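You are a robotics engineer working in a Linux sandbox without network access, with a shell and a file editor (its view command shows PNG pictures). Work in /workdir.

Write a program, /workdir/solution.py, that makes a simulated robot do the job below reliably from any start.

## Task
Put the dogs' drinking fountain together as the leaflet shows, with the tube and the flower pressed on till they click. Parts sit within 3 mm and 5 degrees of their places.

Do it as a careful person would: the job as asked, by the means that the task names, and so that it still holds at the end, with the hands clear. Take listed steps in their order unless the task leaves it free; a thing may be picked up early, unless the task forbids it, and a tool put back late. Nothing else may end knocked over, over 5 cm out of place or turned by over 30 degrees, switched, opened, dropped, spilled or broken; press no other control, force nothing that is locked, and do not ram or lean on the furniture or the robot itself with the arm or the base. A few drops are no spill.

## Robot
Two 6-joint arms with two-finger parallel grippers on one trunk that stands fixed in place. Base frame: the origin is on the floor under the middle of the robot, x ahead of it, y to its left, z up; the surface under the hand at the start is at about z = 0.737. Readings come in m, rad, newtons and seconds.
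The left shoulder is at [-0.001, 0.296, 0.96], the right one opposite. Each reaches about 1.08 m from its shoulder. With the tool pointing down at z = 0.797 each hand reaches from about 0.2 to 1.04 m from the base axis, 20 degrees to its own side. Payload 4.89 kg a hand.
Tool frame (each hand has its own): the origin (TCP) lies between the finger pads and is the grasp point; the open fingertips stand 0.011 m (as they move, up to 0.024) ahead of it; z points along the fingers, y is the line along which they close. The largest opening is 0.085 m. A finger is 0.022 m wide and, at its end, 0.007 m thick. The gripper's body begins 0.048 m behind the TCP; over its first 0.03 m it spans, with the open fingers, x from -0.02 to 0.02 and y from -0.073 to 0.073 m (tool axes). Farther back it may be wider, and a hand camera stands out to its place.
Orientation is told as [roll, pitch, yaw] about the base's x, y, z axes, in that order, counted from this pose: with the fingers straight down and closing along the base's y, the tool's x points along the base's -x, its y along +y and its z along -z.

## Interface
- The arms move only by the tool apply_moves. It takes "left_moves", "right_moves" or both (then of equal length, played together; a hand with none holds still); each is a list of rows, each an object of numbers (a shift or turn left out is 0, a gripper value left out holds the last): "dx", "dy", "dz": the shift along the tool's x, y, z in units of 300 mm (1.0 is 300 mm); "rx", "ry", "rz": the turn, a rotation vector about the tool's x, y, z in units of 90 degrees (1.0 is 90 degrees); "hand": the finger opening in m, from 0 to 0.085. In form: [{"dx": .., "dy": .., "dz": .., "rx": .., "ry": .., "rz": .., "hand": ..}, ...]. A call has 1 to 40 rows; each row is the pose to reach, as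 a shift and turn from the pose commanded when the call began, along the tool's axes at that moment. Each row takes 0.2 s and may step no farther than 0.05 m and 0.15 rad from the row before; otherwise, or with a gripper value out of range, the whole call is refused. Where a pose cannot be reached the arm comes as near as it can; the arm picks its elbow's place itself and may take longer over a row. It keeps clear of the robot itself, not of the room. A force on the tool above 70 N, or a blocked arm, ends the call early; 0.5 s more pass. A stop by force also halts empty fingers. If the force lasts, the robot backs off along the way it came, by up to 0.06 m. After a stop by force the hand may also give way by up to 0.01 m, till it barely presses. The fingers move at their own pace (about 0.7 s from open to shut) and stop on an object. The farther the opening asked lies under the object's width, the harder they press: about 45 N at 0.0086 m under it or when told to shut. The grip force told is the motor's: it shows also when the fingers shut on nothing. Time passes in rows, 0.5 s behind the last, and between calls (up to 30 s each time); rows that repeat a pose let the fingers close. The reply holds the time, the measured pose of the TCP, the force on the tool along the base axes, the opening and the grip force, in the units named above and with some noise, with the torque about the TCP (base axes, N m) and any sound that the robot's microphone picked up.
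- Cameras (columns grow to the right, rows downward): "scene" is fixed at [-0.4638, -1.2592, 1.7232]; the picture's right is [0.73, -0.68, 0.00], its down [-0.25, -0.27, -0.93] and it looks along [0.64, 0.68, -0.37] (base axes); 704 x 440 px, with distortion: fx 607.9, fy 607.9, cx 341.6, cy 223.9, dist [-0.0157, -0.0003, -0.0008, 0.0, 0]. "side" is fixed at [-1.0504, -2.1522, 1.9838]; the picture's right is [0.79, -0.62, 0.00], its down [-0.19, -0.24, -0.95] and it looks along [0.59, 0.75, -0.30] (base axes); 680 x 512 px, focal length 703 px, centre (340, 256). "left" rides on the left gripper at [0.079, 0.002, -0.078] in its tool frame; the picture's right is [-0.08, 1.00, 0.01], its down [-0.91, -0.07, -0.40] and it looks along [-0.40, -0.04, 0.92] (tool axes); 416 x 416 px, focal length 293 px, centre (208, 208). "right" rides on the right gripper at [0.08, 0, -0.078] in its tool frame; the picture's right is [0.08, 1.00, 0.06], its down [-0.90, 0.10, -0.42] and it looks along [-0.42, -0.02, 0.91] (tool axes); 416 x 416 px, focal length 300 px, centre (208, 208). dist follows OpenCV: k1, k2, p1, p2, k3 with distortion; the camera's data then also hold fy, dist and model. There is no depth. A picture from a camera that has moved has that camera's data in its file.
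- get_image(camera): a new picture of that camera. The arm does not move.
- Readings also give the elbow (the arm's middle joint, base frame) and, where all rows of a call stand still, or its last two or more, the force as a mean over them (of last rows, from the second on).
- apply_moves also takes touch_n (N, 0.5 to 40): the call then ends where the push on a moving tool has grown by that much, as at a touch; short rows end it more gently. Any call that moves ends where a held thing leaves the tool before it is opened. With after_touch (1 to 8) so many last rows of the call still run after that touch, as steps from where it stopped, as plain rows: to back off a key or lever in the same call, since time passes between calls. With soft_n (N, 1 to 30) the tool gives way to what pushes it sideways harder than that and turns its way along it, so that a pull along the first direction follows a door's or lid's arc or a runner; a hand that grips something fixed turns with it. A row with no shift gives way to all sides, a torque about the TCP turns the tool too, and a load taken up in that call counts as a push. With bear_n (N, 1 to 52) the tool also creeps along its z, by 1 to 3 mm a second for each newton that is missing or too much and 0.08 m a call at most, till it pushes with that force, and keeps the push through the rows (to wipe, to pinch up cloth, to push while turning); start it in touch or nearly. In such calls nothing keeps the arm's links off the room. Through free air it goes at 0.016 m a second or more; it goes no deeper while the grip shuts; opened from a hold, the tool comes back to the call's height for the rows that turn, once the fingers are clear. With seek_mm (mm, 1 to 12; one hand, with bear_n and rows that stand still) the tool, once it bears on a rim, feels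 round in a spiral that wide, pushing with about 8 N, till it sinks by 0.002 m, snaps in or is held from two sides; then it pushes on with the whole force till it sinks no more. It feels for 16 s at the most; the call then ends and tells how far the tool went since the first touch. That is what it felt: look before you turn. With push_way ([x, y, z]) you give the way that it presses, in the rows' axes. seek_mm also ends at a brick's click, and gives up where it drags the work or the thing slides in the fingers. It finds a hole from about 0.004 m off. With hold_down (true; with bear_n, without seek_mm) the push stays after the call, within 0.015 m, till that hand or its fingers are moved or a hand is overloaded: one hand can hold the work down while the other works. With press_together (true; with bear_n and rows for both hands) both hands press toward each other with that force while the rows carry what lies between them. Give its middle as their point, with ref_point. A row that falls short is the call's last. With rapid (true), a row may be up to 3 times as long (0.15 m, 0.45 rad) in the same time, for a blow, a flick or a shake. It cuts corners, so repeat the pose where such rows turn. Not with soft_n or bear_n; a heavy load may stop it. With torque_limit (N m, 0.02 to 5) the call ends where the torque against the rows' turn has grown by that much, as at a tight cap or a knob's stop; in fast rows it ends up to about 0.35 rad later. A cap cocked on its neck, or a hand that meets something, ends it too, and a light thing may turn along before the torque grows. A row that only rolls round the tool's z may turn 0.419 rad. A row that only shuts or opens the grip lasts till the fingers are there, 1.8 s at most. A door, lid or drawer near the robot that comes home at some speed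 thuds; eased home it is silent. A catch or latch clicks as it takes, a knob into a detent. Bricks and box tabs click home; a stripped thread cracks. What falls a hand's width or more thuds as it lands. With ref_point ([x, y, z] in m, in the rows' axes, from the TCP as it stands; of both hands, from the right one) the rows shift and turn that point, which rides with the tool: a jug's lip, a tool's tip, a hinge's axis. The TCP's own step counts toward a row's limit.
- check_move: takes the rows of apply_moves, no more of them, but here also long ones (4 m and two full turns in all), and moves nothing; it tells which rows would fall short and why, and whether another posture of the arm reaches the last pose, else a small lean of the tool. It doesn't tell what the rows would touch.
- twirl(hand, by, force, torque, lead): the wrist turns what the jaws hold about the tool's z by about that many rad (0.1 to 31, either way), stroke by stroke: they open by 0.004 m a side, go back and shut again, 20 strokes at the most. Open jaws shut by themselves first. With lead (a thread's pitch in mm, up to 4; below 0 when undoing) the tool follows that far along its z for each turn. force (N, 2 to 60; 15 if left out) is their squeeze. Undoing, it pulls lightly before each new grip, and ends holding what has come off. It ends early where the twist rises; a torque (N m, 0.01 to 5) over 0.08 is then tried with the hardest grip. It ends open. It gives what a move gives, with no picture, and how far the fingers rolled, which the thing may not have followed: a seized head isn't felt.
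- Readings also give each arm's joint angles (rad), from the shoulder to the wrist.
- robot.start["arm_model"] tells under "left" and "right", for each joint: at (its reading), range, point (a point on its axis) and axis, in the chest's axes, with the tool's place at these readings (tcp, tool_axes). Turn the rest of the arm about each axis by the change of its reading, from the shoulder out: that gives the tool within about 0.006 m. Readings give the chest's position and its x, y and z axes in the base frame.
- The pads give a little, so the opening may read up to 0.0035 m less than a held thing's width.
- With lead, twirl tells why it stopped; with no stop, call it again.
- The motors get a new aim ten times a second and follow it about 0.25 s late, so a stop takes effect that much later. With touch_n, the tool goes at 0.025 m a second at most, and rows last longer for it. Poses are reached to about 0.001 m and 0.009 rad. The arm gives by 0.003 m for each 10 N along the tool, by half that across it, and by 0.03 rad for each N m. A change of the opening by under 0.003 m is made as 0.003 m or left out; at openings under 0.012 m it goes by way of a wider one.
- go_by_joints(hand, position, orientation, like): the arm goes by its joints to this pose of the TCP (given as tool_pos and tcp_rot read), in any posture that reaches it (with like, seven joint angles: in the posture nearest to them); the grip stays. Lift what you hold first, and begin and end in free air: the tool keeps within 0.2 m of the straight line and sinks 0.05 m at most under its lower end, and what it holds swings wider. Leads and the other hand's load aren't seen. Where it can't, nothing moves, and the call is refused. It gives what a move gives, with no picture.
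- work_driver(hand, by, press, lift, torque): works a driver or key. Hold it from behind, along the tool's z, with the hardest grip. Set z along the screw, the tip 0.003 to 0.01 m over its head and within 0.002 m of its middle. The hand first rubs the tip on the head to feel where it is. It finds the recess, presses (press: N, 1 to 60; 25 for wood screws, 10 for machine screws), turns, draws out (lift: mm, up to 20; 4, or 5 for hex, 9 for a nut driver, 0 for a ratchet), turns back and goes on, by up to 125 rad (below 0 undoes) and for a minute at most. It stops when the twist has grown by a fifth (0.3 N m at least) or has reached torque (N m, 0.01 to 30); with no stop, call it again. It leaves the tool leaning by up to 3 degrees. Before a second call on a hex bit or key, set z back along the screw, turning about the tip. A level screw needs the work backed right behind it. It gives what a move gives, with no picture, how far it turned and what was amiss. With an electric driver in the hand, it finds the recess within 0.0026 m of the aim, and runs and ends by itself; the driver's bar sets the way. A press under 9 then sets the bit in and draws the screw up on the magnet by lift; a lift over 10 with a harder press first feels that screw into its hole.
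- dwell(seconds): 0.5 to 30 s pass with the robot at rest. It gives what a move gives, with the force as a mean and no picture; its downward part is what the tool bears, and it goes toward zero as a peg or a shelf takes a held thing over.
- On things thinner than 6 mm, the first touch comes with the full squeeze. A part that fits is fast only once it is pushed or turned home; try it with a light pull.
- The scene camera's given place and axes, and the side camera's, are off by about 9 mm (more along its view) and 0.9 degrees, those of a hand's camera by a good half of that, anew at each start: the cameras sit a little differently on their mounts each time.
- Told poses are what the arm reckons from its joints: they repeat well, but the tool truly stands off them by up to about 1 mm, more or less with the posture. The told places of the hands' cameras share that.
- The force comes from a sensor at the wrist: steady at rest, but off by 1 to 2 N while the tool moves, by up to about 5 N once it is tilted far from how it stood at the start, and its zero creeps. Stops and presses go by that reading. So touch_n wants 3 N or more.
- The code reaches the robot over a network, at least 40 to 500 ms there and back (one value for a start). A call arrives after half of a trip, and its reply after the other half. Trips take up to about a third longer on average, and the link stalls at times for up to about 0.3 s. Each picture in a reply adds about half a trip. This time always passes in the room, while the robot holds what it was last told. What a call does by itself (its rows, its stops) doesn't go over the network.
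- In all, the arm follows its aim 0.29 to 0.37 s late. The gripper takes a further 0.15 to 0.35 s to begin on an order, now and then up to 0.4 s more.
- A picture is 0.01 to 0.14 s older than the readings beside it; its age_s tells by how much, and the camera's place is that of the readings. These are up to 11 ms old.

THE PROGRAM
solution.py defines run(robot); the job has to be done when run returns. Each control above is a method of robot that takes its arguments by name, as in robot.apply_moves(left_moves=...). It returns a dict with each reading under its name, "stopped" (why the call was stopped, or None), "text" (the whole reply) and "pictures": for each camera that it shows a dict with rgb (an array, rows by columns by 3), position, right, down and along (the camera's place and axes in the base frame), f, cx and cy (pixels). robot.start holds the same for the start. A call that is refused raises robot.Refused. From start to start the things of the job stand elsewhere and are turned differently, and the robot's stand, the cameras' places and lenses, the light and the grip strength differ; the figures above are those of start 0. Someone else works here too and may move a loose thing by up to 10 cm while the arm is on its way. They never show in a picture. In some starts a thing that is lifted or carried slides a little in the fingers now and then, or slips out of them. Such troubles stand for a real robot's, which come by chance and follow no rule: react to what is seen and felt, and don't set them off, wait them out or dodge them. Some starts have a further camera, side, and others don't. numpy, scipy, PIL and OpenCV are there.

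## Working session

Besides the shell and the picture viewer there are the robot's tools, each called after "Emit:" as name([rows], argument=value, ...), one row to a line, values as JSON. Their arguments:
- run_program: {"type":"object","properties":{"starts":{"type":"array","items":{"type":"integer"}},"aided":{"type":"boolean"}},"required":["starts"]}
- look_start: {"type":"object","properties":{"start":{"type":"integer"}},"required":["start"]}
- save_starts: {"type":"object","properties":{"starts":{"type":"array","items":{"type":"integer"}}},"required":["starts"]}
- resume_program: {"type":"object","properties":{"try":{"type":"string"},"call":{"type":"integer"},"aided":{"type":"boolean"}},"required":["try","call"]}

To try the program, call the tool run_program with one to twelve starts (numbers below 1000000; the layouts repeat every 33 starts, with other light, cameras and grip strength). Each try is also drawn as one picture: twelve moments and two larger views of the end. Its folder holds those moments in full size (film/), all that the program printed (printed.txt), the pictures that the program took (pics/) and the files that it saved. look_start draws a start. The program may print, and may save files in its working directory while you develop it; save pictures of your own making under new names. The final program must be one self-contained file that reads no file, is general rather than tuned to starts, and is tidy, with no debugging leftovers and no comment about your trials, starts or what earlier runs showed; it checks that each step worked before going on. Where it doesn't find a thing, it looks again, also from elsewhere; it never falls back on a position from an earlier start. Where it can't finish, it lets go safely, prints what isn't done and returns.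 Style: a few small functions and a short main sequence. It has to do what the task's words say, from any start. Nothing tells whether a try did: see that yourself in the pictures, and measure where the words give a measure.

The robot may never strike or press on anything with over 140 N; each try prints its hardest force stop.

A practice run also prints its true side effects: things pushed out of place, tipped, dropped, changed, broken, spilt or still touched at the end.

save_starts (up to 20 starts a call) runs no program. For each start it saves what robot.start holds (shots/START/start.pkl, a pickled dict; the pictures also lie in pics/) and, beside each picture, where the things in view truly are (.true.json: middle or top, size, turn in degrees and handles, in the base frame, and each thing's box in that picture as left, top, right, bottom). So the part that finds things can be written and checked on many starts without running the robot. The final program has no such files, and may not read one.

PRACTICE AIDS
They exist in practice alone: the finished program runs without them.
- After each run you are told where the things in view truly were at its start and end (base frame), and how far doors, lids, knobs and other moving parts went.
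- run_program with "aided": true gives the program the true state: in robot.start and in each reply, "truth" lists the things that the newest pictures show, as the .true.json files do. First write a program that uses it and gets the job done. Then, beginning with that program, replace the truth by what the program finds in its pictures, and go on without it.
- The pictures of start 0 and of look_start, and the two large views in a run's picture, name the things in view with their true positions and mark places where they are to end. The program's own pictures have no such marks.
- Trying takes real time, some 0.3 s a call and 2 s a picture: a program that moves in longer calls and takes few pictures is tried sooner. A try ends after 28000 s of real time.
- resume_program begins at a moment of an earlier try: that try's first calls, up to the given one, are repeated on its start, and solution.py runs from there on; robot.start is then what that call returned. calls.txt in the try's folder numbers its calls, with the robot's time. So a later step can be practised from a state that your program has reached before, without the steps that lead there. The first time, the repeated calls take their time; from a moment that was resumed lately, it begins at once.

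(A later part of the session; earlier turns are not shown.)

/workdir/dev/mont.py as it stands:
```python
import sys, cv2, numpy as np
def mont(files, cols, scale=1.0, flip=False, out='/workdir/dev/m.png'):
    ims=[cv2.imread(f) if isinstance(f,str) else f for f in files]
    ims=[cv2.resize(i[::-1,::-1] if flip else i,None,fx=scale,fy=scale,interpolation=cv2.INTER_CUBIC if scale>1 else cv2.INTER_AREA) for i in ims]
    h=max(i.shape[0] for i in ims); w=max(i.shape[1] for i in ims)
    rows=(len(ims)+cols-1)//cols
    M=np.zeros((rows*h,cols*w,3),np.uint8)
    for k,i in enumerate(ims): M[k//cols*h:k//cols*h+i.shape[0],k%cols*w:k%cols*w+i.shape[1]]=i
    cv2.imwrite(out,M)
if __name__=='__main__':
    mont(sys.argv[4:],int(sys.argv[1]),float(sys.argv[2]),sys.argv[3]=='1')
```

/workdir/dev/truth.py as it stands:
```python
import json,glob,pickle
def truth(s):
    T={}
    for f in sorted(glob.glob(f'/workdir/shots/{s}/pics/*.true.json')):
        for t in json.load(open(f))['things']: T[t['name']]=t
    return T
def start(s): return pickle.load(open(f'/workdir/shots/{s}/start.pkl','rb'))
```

View /workdir/dev/m.png

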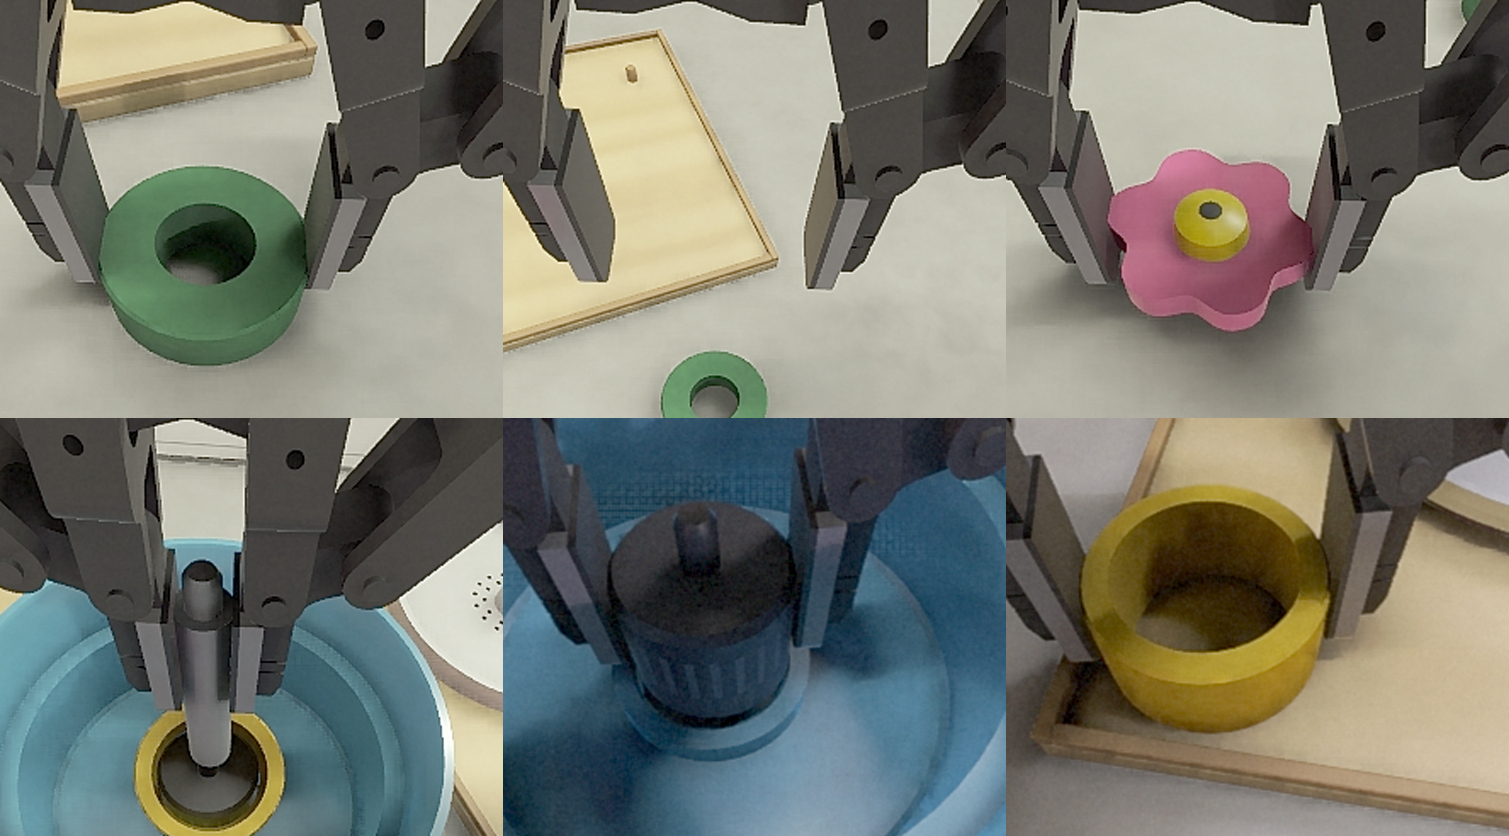

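```bash
cd /workdir/dev; cat > p1_vision.py <<'E'
"""Puts the dogs' drinking fountain together in the order of its leaflet."""
from dataclasses import dataclass
from itertools import product

import cv2
import numpy as np
from scipy.spatial.transform import Rotation

MM = 0.001
DEG = np.pi / 180
UP = np.array([0.0, 0.0, 1.0])
DOWN = np.diag([-1.0, 1.0, -1.0])
BOARD = 8 * MM


# ---------------------------------------------------------------- parts

@dataclass(eq=False)
class Part:
    """A round part, described in mm upward from its foot."""
    name: str
    rings: tuple              # (inner radius, outer radius, bottom, top, depth of petals)
    hue: float = None         # direction of its colour from grey, in degrees; None for grey
    pose: np.ndarray = None   # where it was last seen

    def __post_init__(self):
        self.rings = np.array([(*ring, 0)[:5] for ring in self.rings]) * MM
        self.radius = (self.rings[:, 1] + self.rings[:, 4]).max()
        self.height = self.rings[:, 3].max()


BASIN = Part('basin', ((80.5, 84, 5.5, 79.6), (72, 80.5, 10, 46.6), (0, 72, 6, 10), (22.3, 29, 10, 14.3)), hue=132)
PUMP = Part('pump', ((0, 21.4, 0.8, 30), (0, 4.3, 32, 42.5)))
FOAM = Part('foam sleeve', ((22.1, 28.9, 0.8, 23.5),), hue=-80)
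TUBE = Part('riser tube', ((0, 7.4, 0, 72), (0, 4.3, 72, 81)))
HOLDER = Part('filter holder', ((74, 78, 0, 14), (13, 74, 0, 4), (8, 13, 4, 27.5)))
CARTRIDGE = Part('cartridge', ((13.5, 28.9, 0.8, 17.3),), hue=-160)
DISH = Part('drinking dish', ((81.9, 85, 6.4, 13.5), (15, 81, 6.4, 9.7), (8, 15, 9.7, 31)))
FLOWER = Part('flower', ((0, 24, 14, 22, 3), (0, 9, 22, 26), (0, 2.6, 27, 28)), hue=25)


# ---------------------------------------------------------------- geometry

def frame(position=(0, 0, 0), axes=np.eye(3)):
    pose = np.eye(4)
    pose[:3, :3], pose[:3, 3] = axes, position
    return pose


def turn(vector):
    return Rotation.from_rotvec(vector).as_matrix()


def nudged(pose, step):
    """The pose shifted and turned along its own axes."""
    return pose @ frame(step[:3], turn(step[3:]))


def shifted(pose, shift):
    return frame(shift) @ pose


def carried(pose, points):
    return points @ pose[:3, :3].T + pose[:3, 3]


def unit(vectors):
    return vectors / (np.linalg.norm(vectors, axis=-1, keepdims=True) + 1e-12)


def circle(radius, height, angles, petals=0.0):
    radius = radius + petals * np.cos(6 * angles)
    return np.c_[radius * np.cos(angles), radius * np.sin(angles), np.full(len(angles), height)]


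def hidden(points, eye, part, margin=-0.3 * MM):
    """Which points the part hides from the eye; all in the part's frame."""
    ray = eye - points + 1e-9
    nearest = -(points[:, :2] * ray[:, :2]).sum(1) / (ray[:, :2] ** 2).sum(1)
    result = np.zeros(len(points), bool)
    for inner, outer, bottom, top, petals in part.rings:
        faces = (np.array([[bottom - margin], [top + margin]]) - points[:, 2]) / ray[:, 2]
        enter, leave = np.sort(faces, axis=0).clip(0, 1)
        x, y, _ = (points + np.array([enter, leave, nearest.clip(enter, leave)])[..., None] * ray).T
        radii = np.hypot(x, y) - petals * np.cos(6 * np.arctan2(y, x))
        result |= (leave > enter) & (radii.min(1) < outer + margin) & (radii.max(1) > inner - margin)
    return result


def outline(part, eye, spacing):
    """Points and tangents of the part's edges as the eye sees them; all in the part's frame."""
    rims, points, tangents = set(), [], []
    for inner, outer, bottom, top, petals in part.rings:
        rims |= {(radius, height, wave) for radius, wave in ((inner, 0), (outer, petals))
                 for height in (bottom, top) if radius}
        if not petals and np.hypot(*eye[:2]) > outer:
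            flanks = np.arctan2(eye[1], eye[0]) + np.array([-1, 1]) * np.arccos(outer / np.hypot(*eye[:2]))
            for height in np.arange(bottom + spacing, top - spacing / 2, spacing):
                points.append(circle(outer, height, flanks))
                tangents.append([UP, UP])
    for radius, height, petals in sorted(rims):
        angles = np.linspace(0, 2 * np.pi, int(0.8 * np.sqrt(radius) / spacing), endpoint=False)
        points.append(circle(radius, height, angles, petals))
        tangents.append(unit(circle(radius, height, angles + 0.01, petals) - points[-1]))
    points, tangents = np.vstack(points), np.vstack(tangents)
    shown = ~hidden(points, eye, part)
    return points[shown], tangents[shown]


def fingertip(gap):
    """How far the fingertips stand ahead of the TCP at this opening."""
    return np.sqrt(0.057 ** 2 - (gap / 2 - 0.005) ** 2) - 0.0325


# ---------------------------------------------------------------- seeing

def sample(image, pixels, border=0):
    maps = pixels.astype(np.float32).reshape(-1, pixels.shape[-2], 2)
    values = cv2.remap(image, maps, None, cv2.INTER_LINEAR, borderValue=border)
    return values.reshape(pixels.shape[:-1] + image.shape[2:])


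class View:
    """A hand camera's picture, with its edge directions and the pixels that the gripper leaves free."""

    def __init__(self, picture, mount, correction, gap):
        told = frame(picture['position'], np.array([picture['right'], picture['down'], picture['along']]).T)
        self.told, self.camera = told, told @ correction
        self.focal, self.centre = picture['f'], np.array([picture['cx'], picture['cy']]) - 0.5
        self.image = cv2.GaussianBlur(np.asarray(picture['rgb'], np.float32), (0, 0), 0.8)
        dx, dy = (cv2.Scharr(self.image, -1, i, 1 - i) / 32 for i in (1, 0))
        xx, yy, xy = (dx * dx).sum(2), (dy * dy).sum(2), (dx * dy).sum(2)
        self.noise = float(np.sqrt(np.percentile(xx + yy, 40)) + 0.3)
        self.edges = np.dstack([xx - yy, 2 * xy]) / (xx + yy + (2.5 * self.noise) ** 2)[..., None]
        self.free = np.zeros(xx.shape, np.float32)
        self.free[4:-4, 4:-4] = 1
        self.blank_gripper(told @ np.linalg.inv(mount), gap)

    def blank_gripper(self, tool, gap):
        tip, pad = fingertip(gap), gap / 2 - MM
        sections = [(0.012, pad, pad + 0.013, tip + MM), (0.014, pad, pad + 0.023, tip - 0.036),
                    (0.019, pad, pad + 0.034, tip - 0.048), (0.02, 0.006, 0.07, -0.06)]
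        for side, pair in product((-1, 1), zip(sections, sections[1:])):
            self.blank(carried(tool, np.array([(x, side * y, z) for half, near, far, z in pair
                                               for x in (-half, half) for y in (near, far)])))
        self.blank(carried(tool, np.array(list(product((-0.021, 0.021), (-0.05, 0.05), (-0.046, -0.06))))))

    def blank(self, points):
        cv2.fillConvexPoly(self.free, cv2.convexHull(self.project(points).round().astype(np.int32)), 0)

    def project(self, points, camera=None):
        camera = self.camera if camera is None else camera
        local = (points - camera[:3, 3]) @ camera[:3, :3]
        return local[..., :2] / local[..., 2:].clip(0.005) * self.focal + self.centre

    def contour(self, part, pose, others=(), spacing=2.5 * MM):
        """The part's visible edge points in its own frame, with their normals in the picture."""
        eye = self.camera[:3, 3]
        points, tangents = outline(part, carried(np.linalg.inv(pose), eye), spacing)
        for other in others:
            into = np.linalg.inv(other.pose)
            shown = ~hidden(carried(into @ pose, points), carried(into, eye), other, MM)
            points, tangents = points[shown], tangents[shown]
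        along = self.project(carried(pose, points + tangents * 1e-4)) - self.project(carried(pose, points))
        return points, unit(along[:, ::-1] * (1, -1))

    def agreement(self, points, normals):
        """The summed fit of the picture's edges to these, and the number of them in sight."""
        if not len(normals):
            return np.zeros((2,) + points.shape[:-2])
        pixels = self.project(points)
        wanted = np.c_[normals[:, 0] ** 2 - normals[:, 1] ** 2, 2 * normals[:, 0] * normals[:, 1]]
        free = sample(self.free, pixels)
        return np.array([((sample(self.edges, pixels) * wanted).sum(-1) * free).sum(-1), free.sum(-1)])

    def trace(self, part, pose, others, reach):
        """Pairs the part's edge points with the nearest strong edges within reach pixels."""
        points, normals = self.contour(part, pose, others)
        if not len(points):
            return points, normals, normals, np.zeros(0)
        pixels = self.project(carried(pose, points))
        steps = np.arange(-reach - 1, reach + 1.01, 0.2)
        lines = pixels[:, None] + steps[:, None] * normals[:, None]
        colours = sum(sample(self.image, lines + k * normals[:, None, ::-1] * (1, -1)) for k in (-1.5, 0, 1.5)) / 3
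        slope, steps = np.linalg.norm(colours[:, 8:] - colours[:, :-8], axis=2) / 1.6, steps[5:-5]
        peaks = slope[:, 1:-1] * (slope[:, 1:-1] >= np.maximum(slope[:, 2:], slope[:, :-2]))
        strength = peaks ** 2 / (peaks ** 2 + (3 * self.noise) ** 2)
        best = (strength * np.exp(-(steps / reach) ** 2)).argmax(1)
        pixels = pixels + steps[best, None] * normals
        return points, normals, pixels, strength[np.arange(len(best)), best] * (sample(self.free, pixels) > 0.99)


def support(views, part, pose, others=(), shifts=np.zeros((1, 3)), spacing=2.5 * MM):
    """How well the pictures bear out the part at this pose, from 0 to 1, for each of the shifts."""
    total = 0
    for view in views:
        points, normals = view.contour(part, pose, others, spacing)
        total = total + view.agreement(carried(pose, points) + shifts[:, None], normals)
    return total[0] / (total[1] + 0.05 / spacing)


def grid(reach, step, heights=(0,)):
    line = np.arange(-reach, reach + step / 2, step)
    return np.array(list(product(line, line, heights)))


def robust_step(misfit, weights, drift, slack, scale):
    """A Gauss-Newton step that shrinks the misfit (px) and keeps drift + step within about slack."""
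    errors = misfit(np.zeros(len(slack)))
    jacobian = np.array([(misfit(1e-6 * way) - errors) / 1e-6 for way in np.eye(len(slack))]).T
    step = np.zeros(len(slack))
    for _ in range(6):
        weighted = jacobian.T * weights / (1 + ((errors + jacobian @ step) / scale) ** 2)
        step = -np.linalg.solve(weighted @ jacobian + np.diag(slack ** -2.0), weighted @ errors + drift / slack ** 2)
    return step


def refine(views, part, pose, slack, others=(), reaches=(4, 3, 2, 1.5)):
    """Fits the pose to the pictures' edges; slack is its freedom along and about its own axes."""
    drift = np.zeros(6)
    for reach in reaches:
        traces = [view.trace(part, pose, others, reach) for view in views]

        def misfit(step):
            return np.concatenate([((view.project(carried(nudged(pose, step), points)) - pixels) * normals).sum(1)
                                   for view, (points, normals, pixels, _) in zip(views, traces)])

        step = robust_step(misfit, np.concatenate([trace[3] for trace in traces]), drift, np.array(slack), reach / 4)
        pose, drift = nudged(pose, step), drift + step
    return pose


def freedom(sideways, height, tilt=0.0, spin=0.0):
    """Slack for refine, from mm and degrees."""
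    return np.array([sideways * MM] * 2 + [height * MM] + [tilt * DEG] * 2 + [spin * DEG]) + 1e-6


def spins(part, pose):
    return [nudged(pose, (0, 0, 0, 0, 0, spin * DEG)) for spin in (range(0, 60, 10) if part is FLOWER else (0,))]


def match(views, part, poses, shifts, slack, others=()):
    """The best of the poses under any of the shifts, refined, and its support."""
    scores = np.array([support(views, part, pose, others, shifts, 4 * MM) for pose in poses])
    i, j = np.unravel_index(scores.argmax(), scores.shape)
    pose = refine(views, part, shifted(poses[i], shifts[j]), slack, others)
    return pose, support(views, part, pose, others)[0]


def solve_mount(views, sightings):
    """The camera's true place on its bracket, and the basin's pose, from its sightings in the views."""
    state = np.r_[np.zeros(6), np.median([pose[:3, 3] for pose in sightings], axis=0)]
    slack = np.r_[[0.01] * 3, [0.02] * 3, [1.0] * 3]
    for reach in (2, 3, 2, 1.5):
        traces = [view.trace(BASIN, pose, (), reach) for view, pose in zip(views, sightings)]

        def misfit(step):
            new = state + step
            return np.concatenate([((view.project(points + new[6:], nudged(view.told, new[:6])) - pixels)
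                                    * normals).sum(1) for view, (points, normals, pixels, _) in zip(views, traces)])

        for scale in (10, reach / 4):
            state = state + robust_step(misfit, np.concatenate([trace[3] for trace in traces]),
                                        np.r_[state[:6], 0, 0, 0], slack, scale)
        sightings = [frame(state[6:])] * len(views)
        for view in views:
            view.camera = nudged(view.told, state[:6])
    return nudged(np.eye(4), state[:6]), frame(state[6:])
E
cat > util.py <<'E'
import pickle, sys, time
from p1_vision import *
from truth import *
from mont import mont
np.set_printoptions(precision=2,suppress=True,linewidth=170)
PARTS={'fountain basin':BASIN,'fountain pump':PUMP,'foam sleeve':FOAM,'riser tube':TUBE,'filter holder':HOLDER,'carbon cartridge':CARTRIDGE,'drinking dish':DISH,'flower spout':FLOWER}
def told(c): return frame(c['position'],np.array([c['right'],c['down'],c['along']]).T)
def mount(d,h): return np.linalg.inv(frame(d[h+'_tool_pos'],Rotation.from_euler('xyz',d[h+'_tcp_rot']).as_matrix()@DOWN))@told(d['pictures'][h])
def tpose(t): return frame(t['centre'][:2]+t['foot_top_z'][:1],turn([0,0,t['yaw']*DEG]))
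def draw(v,items,sc=2,box=None,others=(),gam=.7):
    im=(255*(v.image[:,:,::-1].clip(0)/255)**gam).astype(np.uint8); im=cv2.resize(im,None,fx=sc,fy=sc,interpolation=cv2.INTER_CUBIC)
    cs,_=cv2.findContours(cv2.resize(v.free,None,fx=sc,fy=sc).astype(np.uint8),cv2.RETR_LIST,cv2.CHAIN_APPROX_SIMPLE); cv2.drawContours(im,cs,-1,(0,255,255),1)
    for p,pose in items:
        pts,_=v.contour(p,pose,[o for o in others if o is not p])
        for q in v.project(carried(pose,pts)): cv2.circle(im,tuple(np.round((q+.5)*sc-.5).clip(-999,9999).astype(int).tolist()),1 if sc>1.5 else 0,(0,0,255),-1)
    if box: im=im[int(box[0]*sc):int(box[1]*sc),int(box[2]*sc):int(box[3]*sc)]
    return im
E
cat > t1.py <<'E'
from util import *
S=pickle.load(open('../runs/004_start0/shots.pkl','rb')); T=truth(0); d=start(0)
views=[View(S['fountain basin '+t],mount(d,'right'),np.eye(4),.085) for t in ('far','top','mid','low')]
t0=time.time()
ss=[match([v],BASIN,[frame(tpose(T['fountain basin'])[:3,3])],grid(.014,.002,np.arange(-.012,.013,.004)),freedom(10,10,1)) for v in views]
print([ (s[0][:3,3]*1000,s[1]) for s in ss],time.time()-t0)
C,B=solve_mount(views,[s[0] for s in ss]); print(C[:3,3]*1000,Rotation.from_matrix(C[:3,:3]).as_rotvec()*1000,B[:3,3]*1000,[support([v],BASIN,B) for v in views],time.time()-t0)
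ims=[]
for n in ('flower spout','carbon cartridge','drinking dish','riser tube'):
    for t in ('far','top','mid','low'):
        v=View(S[n+' '+t],mount(d,'right'),C,.085); P=tpose(T[n])
        p,s=match([v],PARTS[n],spins(PARTS[n],P),grid(.006,.0015),freedom(5,5,0,10))
        print(n,t,(p-P)[:3,3]*1000,round(s,2),Rotation.from_matrix(P[:3,:3].T@p[:3,:3]).as_rotvec()/DEG)
        if n[0]=='f' and t!='far': ims.append(draw(v,[(FLOWER,p)],3.5,(140,276,140,276)))
# start 15, right camera calibrated against the truth
S=pickle.load(open('../runs/005_start15/shots.pkl','rb')); T=truth(15); d=start(15)
K=[(n,View(S[n+' '+t],mount(d,'right'),np.eye(4),S[n+' '+t]['gap'])) for n in ('filter holder','carbon cartridge','flower spout') for t in ('above','near')]
tr=[]
for n,v in K:
    p,s=match([v],PARTS[n],spins(PARTS[n],tpose(T[n])),grid(.014,.0015,np.arange(-.012,.013,.003)),freedom(10,10,1,10)); q=v.trace(PARTS[n],p,(),2)
    yaw=np.arctan2(p[1,0],p[0,0]); tr.append((carried(frame(tpose(T[n])[:3,3],turn([0,0,yaw])),q[0]),)+q[1:])
st=np.zeros(6)
for sc in (10,3,1):
    st=st+robust_step(lambda e:np.concatenate([((v.project(a,nudged(v.told,st+e))-c)*b).sum(1) for (n,v),(a,b,c,_) in zip(K,tr)]),np.concatenate([t[3] for t in tr]),st,np.ones(6),sc)
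print(st*1000); C=nudged(np.eye(4),st)
for k in ('carbon cartridge lift','carbon cartridge near','riser tube done'):
    c=S[k]; v=View(c,mount(d,'right'),C,c['gap']); im=draw(v,[],3); tool=v.told@np.linalg.inv(mount(d,'right'))
    for z in (0.01,.015,.02,.025):
        for x in (-.011,.011):
            q=v.project(carried(tool,np.array([[x,c['gap']/2,z],[x,c['gap']/2+.007,z]]))); cv2.line(im,*[tuple(((p+.5)*3).astype(int).tolist()) for p in q],(0,255,0) if z==.02 else (0,0,255))
    q=(q[0]*3).astype(int); ims.append(im[max(0,q[1]-120):q[1]+356,q[0]-238:q[0]+238]); print(k,c['gap'],fingertip(c['gap']))
mont(ims,3,1,True)
E
python3 t1.py
```

```text
[(array([ 831.23, -235.98,  736.52]), np.float64(0.7280072903529895)), (array([ 832.81, -236.56,  739.4 ]), np.float64(0.663504935249164)), (array([ 832.72, -236.28,  736.96]), np.float64(0.6939791645631727)), (array([ 832.18, -236.21,  733.39]), np.float64(0.6166462383816051))] 0.3095433712005615
[-5.46  1.28  3.21] [-19.77  -7.71  -3.42] [ 839.8  -243.15  737.  ] [array([0.73]), array([0.67]), array([0.71]), array([0.71])] 0.4030451774597168
flower spout far [-0.88 -3.73  2.38] 0.76 [-0.    0.   30.17]
flower spout top [-0.27 -3.52  4.83] 0.8 [ 0.   -0.   30.07]
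flower spout mid [-1.31 -3.43  3.62] 0.73 [-0.   -0.   30.35]
flower spout low [-0.62 -3.16  0.98] 0.68 [-0.    0.   29.52]
carbon cartridge far [ 0.7  -3.84 -0.72] 0.8 [-0.   -0.   -0.26]
carbon cartridge top [ 0.1  -3.77 -0.57] 0.8 [-0.    0.    0.05]
carbon cartridge mid [ 0.47 -3.51 -0.41] 0.74 [ 0.   -0.   -0.66]
carbon cartridge low [ 0.85 -3.63 -0.46] 0.8 [-0.   -0.   -0.07]
drinking dish far [ 0.07 -4.02 -0.27] 0.81 [0.   0.   0.41]
drinking dish top [ 0.07 -3.7  -0.21] 0.83 [ 0.    0.   -0.61]
drinking dish mid [ 0.14 -3.73 -0.07] 0.79 [ 0.   0.  -0.2]
drinking dish low [ 0.03 -3.67  0.  ] 0.7 [-0.    0.    0.01]
riser tube far [ 0.65 -3.45 -0.45] 0.49 [ 0.    0.   -0.04]
riser tube top [ 0.12 -3.49  1.28] 0.59 [ 0.   -0.   -0.24]
riser tube mid [ 0.48 -3.37 -0.69] 0.55 [ 0.   -0.   -0.18]
riser tube low [ 1.66 -3.06 -0.98] 0.6 [-0.    0.   -0.07]
[-2.06  4.92 -5.34  6.79  3.23 -3.16]
carbon cartridge lift 0.0545 0.019977971569030757
carbon cartridge near 0.0833 0.011155211601823666
riser tube done 0.0272 0.02384749328940907
```

View /workdir/dev/m.png

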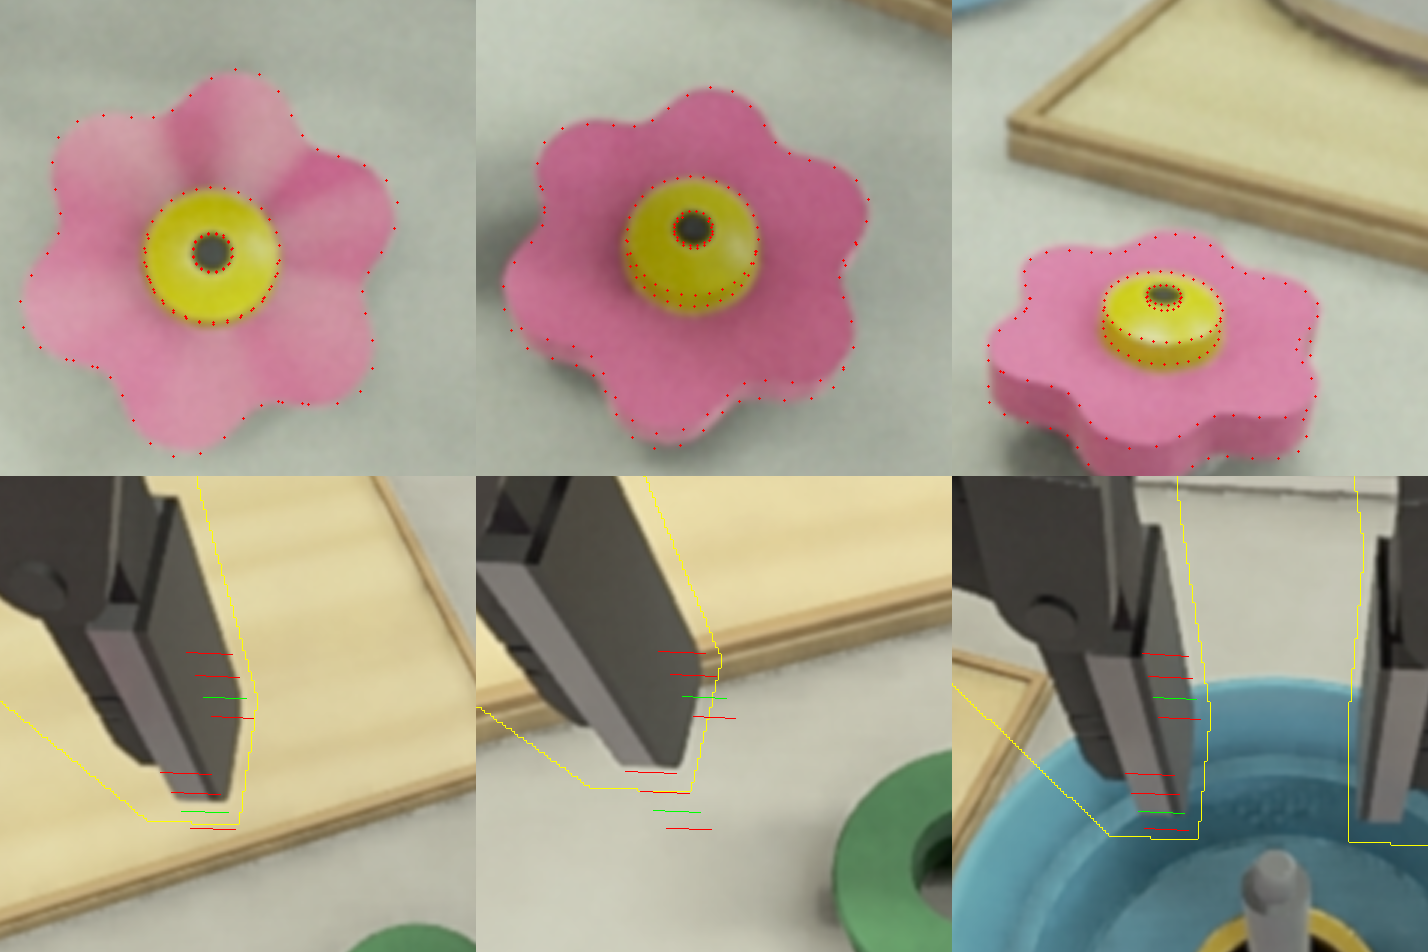

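```bash
cd /workdir/dev; cat > t2.py <<'E'
from util import *
from scipy.optimize import minimize
# shape tuning on start 0 with the bundle-adjusted cameras
S=pickle.load(open('../runs/004_start0/shots.pkl','rb')); T=truth(0); d=start(0)
C=nudged(np.eye(4),np.array([-2.18,1.75,3.03,-17.55,-5.66,-5.51])*MM)
views=[View(S['flower spout '+t],mount(d,'right'),C,.085) for t in ('top','mid','low')]
P=nudged(tpose(T['flower spout']),(0,0,0,0,0,30*DEG))
def mk(x): return Part('f',((0,x[0],x[1],x[2],x[3]),(0,x[4],x[2],x[5]),(0,2.6,27.5,28)))
def cost(x):
    p=mk(x); c=0
    for v in views:
        a,n,px,w=v.trace(p,P,(),4); e=((v.project(carried(P,a))-px)*n).sum(1); c+=np.mean(1-w/(1+(e/.7)**2))
    return c
r=minimize(cost,[24.5,12,20,2.5,9,26],method='Powell',options=dict(xtol=.02,maxfev=500)); print(r.x,r.fun)
# colours
out={n:[] for n in PARTS}; out['board']=[]
for s in range(33):
    d=start(s); T=truth(s)
    for h in ('left','right'):
        v=View(d['pictures'][h],mount(d,h),np.eye(4),.085)
        L=np.log(v.image+4); ref=np.median(L[v.free>0],0); ch=L-L.mean(2,keepdims=True); cref=np.median(ch[v.free>0],0)
        for n,p in PARTS.items():
            P=tpose(T[n]); pts,nn=v.contour(p,P)
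            if v.agreement(carried(P,pts)[None],nn)[1]<.97*len(pts): continue
            q,sc=match([v],p,spins(p,P),grid(.024,.002,(-.005,0,.005)),freedom(10,3,0,10))
            r=p.rings[np.argmax(p.rings[:,1]**2-p.rings[:,0]**2)]
            f=circle((r[0]+r[1])/2+(r[0]==0)*r[1]*.2,r[3],np.arange(12)*30*DEG) if p is not TUBE else np.arange(.01,.075,.005)[:,None]*UP
            px=v.project(carried(q,f)); c=np.median(sample(ch.astype(np.float32),px),0)-cref; u,w=c[0]-c[1],c[2]-(c[0]+c[1])/2
            out[n].append((np.arctan2(w,u)/DEG,np.hypot(u,w),np.median(sample(L,px).mean(1))-ref.mean(),sc,np.linalg.norm((q-P)[:3,3])*1000,v.noise))
for n,o in out.items():
    if o: print(n,len(o),*np.percentile(o,[0,10,50,90,100],axis=0).T,sep='  ')
E
python3 t2.py
```

```text
[24.65  0.37 22.99  2.6   9.15 25.83] 1.1076247345488608
fountain pump  32  [-97.49  -1.53  87.64 130.57 143.6 ]  [0.01 0.02 0.04 0.06 0.07]  [-1.31 -1.22 -1.08 -0.84 -0.59]  [0.45 0.57 0.63 0.65 0.68]  [ 3.21  4.4   8.34 13.59 17.84]  [1.31 1.41 1.72 2.16 2.39]
foam sleeve  25  [-88.49 -87.31 -84.71 -82.59 -80.38]  [0.66 0.73 0.99 1.18 1.38]  [-0.43 -0.32 -0.19 -0.02  0.06]  [0.55 0.72 0.78 0.81 0.81]  [ 2.68  4.57  7.31 12.54 17.7 ]  [1.31 1.38 1.8  2.19 2.39]
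riser tube  30  [-82.54 -39.31  -7.04  26.59  58.01]  [0.02 0.03 0.05 0.09 0.11]  [-1.22 -0.62 -0.4  -0.26 -0.09]  [0.34 0.4  0.48 0.54 0.55]  [ 2.84  5.05  9.71 18.34 30.74]  [1.18 1.29 1.49 2.06 2.22]
filter holder  23  [ 66.81  72.08  93.62 124.86 137.5 ]  [0.01 0.02 0.03 0.05 0.07]  [0.06 0.11 0.25 0.35 0.4 ]  [0.69 0.71 0.74 0.76 0.78]  [ 2.29  4.    6.91 11.8  15.5 ]  [1.18 1.31 1.53 2.19 2.3 ]
carbon cartridge  32  [-178.19 -173.84 -164.24  178.4   179.83]  [0.52 0.55 0.63 0.75 0.79]  [-0.85 -0.81 -0.61 -0.47 -0.34]  [0.73 0.74 0.78 0.81 0.83]  [ 3.11  4.03  7.13 11.29 12.88]  [1.14 1.3  1.5  2.16 2.27]
drinking dish  28  [-46.81 -38.54  87.17 113.99 160.96]  [0.   0.02 0.03 0.04 0.07]  [-0.49 -0.41 -0.27 -0.08 -0.03]  [0.63 0.66 0.73 0.76 0.77]  [ 3.8   5.99 10.4  16.5  22.28]  [1.27 1.33 1.68 2.04 2.39]
flower spout  32  [-3.33  1.67  7.73 16.06 17.77]  [0.25 0.38 0.6  0.71 0.82]  [-0.28 -0.24 -0.09  0.04  0.11]  [0.66 0.69 0.72 0.75 0.81]  [ 2.32  3.36  7.23 10.69 14.22]  [1.14 1.27 1.49 2.16 2.27]
```

```bash
cd /workdir/dev; python3 - <<'E'
s=open('p1_vision.py').read()
s=s.replace("""    hue: float = None         # direction of its colour from grey, in degrees; None for grey
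""","""    hue: float = None         # direction of its colour from grey, in degrees; None for grey
    light: tuple = (-9, 9)    # range of its log brightness against the table
""")
s=s.replace("(0, 4.3, 32, 42.5)))","(0, 4.3, 32, 42.5)), light=(-9, -0.25))").replace("hue=-80","hue=-85").replace("hue=-160","hue=-172")
s=s.replace("((0, 24, 14, 22, 3), (0, 9, 22, 26), (0, 2.6, 27, 28)), hue=25","((0, 24.6, 15, 22.6, 2.6), (0, 9.1, 22.6, 25.8), (0, 2.6, 27.5, 28)), hue=8")
s=s.replace("""        self.blank_gripper(told @ np.linalg.inv(mount), gap)

    def blank_gripper(self, tool, gap):""","""        self.tool = told @ np.linalg.inv(mount)
        self.blank_gripper(self.tool, gap)

    def blank_gripper(self, tool, gap):""")
s=s.replace("""    def trace(self, part""",'''    def likeness(self, part):
        """Which pixels have the part's colour, taking the table for grey."""
        logs = np.log(self.image + 4)
        light = logs.mean(2)
        tint = logs - light[..., None]
        red, green, blue = np.moveaxis(tint - np.median(tint[self.free > 0], axis=0), 2, 0)
        colour = red - green + 1j * (blue - (red + green) / 2)
        light -= np.median(light[self.free > 0])
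        if part.hue is None:
            return np.float32((abs(colour) < 0.25) & (light > part.light[0]) & (light < part.light[1]))
        return np.float32((abs(colour) > 0.18) & (abs(np.angle(colour / np.exp(1j * part.hue * DEG))) < 35 * DEG))

    def trace(self, part''')
s=s.replace("weighted = jacobian.T * weights / (1","weighted = jacobian.T * 0.1 * weights / (1")
s=s.replace('''def solve_mount(views, sightings):
    """The camera's true place on its bracket, and the basin's pose, from its sightings in the views."""
    state = np.r_[np.zeros(6), np.median([pose[:3, 3] for pose in sightings], axis=0)]
    slack = np.r_[[0.01] * 3, [0.02] * 3, [1.0] * 3]
''','''def body_points(part):
    """A few points inside the part's largest ring."""
    volumes = (part.rings[:, 1] ** 2 - part.rings[:, 0] ** 2) * (part.rings[:, 3] - part.rings[:, 2])
    inner, outer, bottom, top, _ = part.rings[volumes.argmax()]
    points = circle(0.4 * inner + 0.6 * outer, 0, np.arange(10) * 2.4)
    points[:, 2] = np.linspace(bottom, top, 12)[1:-1]
    return points


def search(views, part, poses, reach, heights, others=(), play=3):
    """The part's likeliest pose within reach of the poses, and its support; play is the heights' doubt in mm."""
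    colours = [view.likeness(part) for view in views]
    tile, finds = grid(0.045, 0.003, heights), []
    for pose, corner in product(poses, grid(np.ceil(reach / 0.09 - 0.5) * 0.09, 0.09)):
        pose = shifted(pose, corner)
        pixels = [view.project(carried(pose, body_points(part)) + tile[:, None]) for view in views]
        free = np.array([sample(view.free, places) for view, places in zip(views, pixels)])
        like = np.array([sample(colour, places) for colour, places in zip(colours, pixels)])
        shifts = tile[(like * free).sum((0, 2)) > 0.6 * free.sum((0, 2)) + 1]
        if len(shifts):
            scores = support(views, part, pose, others, shifts, 7 * MM)
            finds.append((scores.max(), shifted(pose, shifts[scores.argmax()])))
    finds = [match(views, part, spins(part, pose), grid(0.003, 0.0015), freedom(5, play, 0, 20), others)
             for _, pose in sorted(finds, key=lambda find: -find[0])[:8]]
    return max(finds, key=lambda find: find[1], default=(None, 0))


def solve_mount(views, sightings, guess, doubt):
    """The camera's true place on its bracket, and the basin's pose, from its sightings in the views."""
    prior = state = np.r_[np.zeros(6), guess[:3, 3]]
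    slack = np.r_[[0.01] * 3, [0.02] * 3, [doubt] * 3]
''').replace("np.r_[state[:6], 0, 0, 0], slack","state - prior, slack")
open('p1_vision.py','w').write(s)
E
cat > t3.py <<'E'
from util import *
tt={n:[] for n in PARTS}
for s in range(0,33,2):
    d=start(s); T=truth(s); z=T['fountain basin']['foot_top_z'][0]; line=''
    for n,p in PARTS.items():
        P=tpose(T[n]); h='left' if P[1,3]>T['fountain basin']['centre'][1] else 'right'
        v=View(d['pictures'][h],mount(d,h),np.eye(4),.085)
        pts,nn=v.contour(p,P); vis=v.agreement(carried(P,pts)[None],nn)[1][0]/len(pts)
        t0=time.time(); q,sc=search([v],p,[frame([.78,d[h+'_tool_pos'][1],z])],.3,(0,BOARD)); tt[n].append(time.time()-t0)
        e=999 if q is None else np.linalg.norm((q-P)[:3,3])*1000
        line+=' | %s %.2f %3d%s'%(p.name[:4],sc,e,'' if e<35 else ' BAD vis%.1f'%vis)
    print(s,line)
print({n:round(np.mean(t),1) for n,t in tt.items()})
E
python3 t3.py
```

```text
0  | basi 0.63  17 | pump 0.62  12 | foam 0.78   5 | rise 0.44  16 | filt 0.72   4 | cart 0.77  12 | drin 0.68  21 | flow 0.72  12
2  | basi 0.00 999 BAD vis0.1 | pump 0.62  11 | foam 0.76   2 | rise 0.53  14 | filt 0.75   4 | cart 0.80   4 | drin 0.77   2 | flow 0.76   3
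4  | basi 0.72   8 | pump 0.63   4 | foam 0.73  11 | rise 0.49   2 | filt 0.69   2 | cart 0.80   3 | drin 0.74   9 | flow 0.72   4
6  | basi 0.00 999 BAD vis0.0 | pump 0.62   3 | foam 0.80   6 | rise 0.50  31 | filt 0.71  12 | cart 0.80  11 | drin 0.71   6 | flow 0.76   8
8  | basi 0.34  33 | pump 0.60   6 | foam 0.55  12 | rise 0.50  10 | filt 0.73  10 | cart 0.77  10 | drin 0.68   5 | flow 0.71  16
10  | basi 0.60   4 | pump 0.63   7 | foam 0.29 253 BAD vis0.0 | rise 0.46   3 | filt 0.75   8 | cart 0.82   7 | drin 0.60  12 | flow 0.77   8
12  | basi 0.72   4 | pump 0.63  11 | foam 0.74  10 | rise 0.54   6 | filt 0.77   8 | cart 0.58   2 | drin 0.76   1 | flow 0.79   2
14  | basi 0.61   2 | pump 0.64  11 | foam 0.68   6 | rise 0.50  38 BAD vis0.9 | filt 0.73   2 | cart 0.78  13 | drin 0.71   5 | flow 0.73   3
16  | basi 0.04  75 BAD vis0.0 | pump 0.52  15 | foam 0.68   9 | rise 0.51  11 | filt 0.67   3 | cart 0.78   8 | drin 0.65  10 | flow 0.71   8
18  | basi 0.69  11 | pump 0.60   8 | foam 0.29  26 | rise 0.54 468 BAD vis1.0 | filt 0.73   5 | cart 0.77   6 | drin 0.74  10 | flow 0.75   9
20  | basi 0.61  13 | pump 0.62  13 | foam 0.77   5 | rise 0.55  11 | filt 0.70   6 | cart 0.78   3 | drin 0.77   5 | flow 0.69  11
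22  | basi 0.64   2 | pump 0.57   9 | foam 0.78   9 | rise 0.46  13 | filt 0.70   4 | cart 0.78   9 | drin 0.76   1 | flow 0.75   3
24  | basi 0.66   9 | pump 0.59  12 | foam 0.74   3 | rise 0.38 242 BAD vis1.0 | filt 0.69   1 | cart 0.80   8 | drin 0.70   2 | flow 0.77   8
26  | basi 0.21 162 BAD vis0.4 | pump 0.45  16 | foam 0.78  18 | rise 0.52  14 | filt 0.70  16 | cart 0.79  15 | drin 0.72  11 | flow 0.75   6
28  | basi 0.72   0 | pump 0.66   8 | foam 0.80   8 | rise 0.55  14 | filt 0.75   5 | cart 0.83   8 | drin 0.75   3 | flow 0.82   8
30  | basi 0.00 999 BAD vis0.1 | pump 0.61   8 | foam 0.77   7 | rise 0.55 246 BAD vis1.0 | filt 0.65   8 | cart 0.72   2 | drin 0.72   8 | flow 0.00 999 BAD vis0.0
32  | basi 0.00 999 BAD vis0.0 | pump 0.63   8 | foam 0.80  16 | rise 0.55 340 BAD vis1.0 | filt 0.71   7 | cart 0.76   1 | drin 0.75  10 | flow 0.73   8
{'fountain basin': np.float64(0.1), 'fountain pump': np.float64(0.1), 'foam sleeve': np.float64(0.1), 'riser tube': np.float64(0.3), 'filter holder': np.float64(0.8), 'carbon cartridge': np.float64(0.1), 'drinking dish': np.float64(0.9), 'flower spout': np.float64(0.1)}
```

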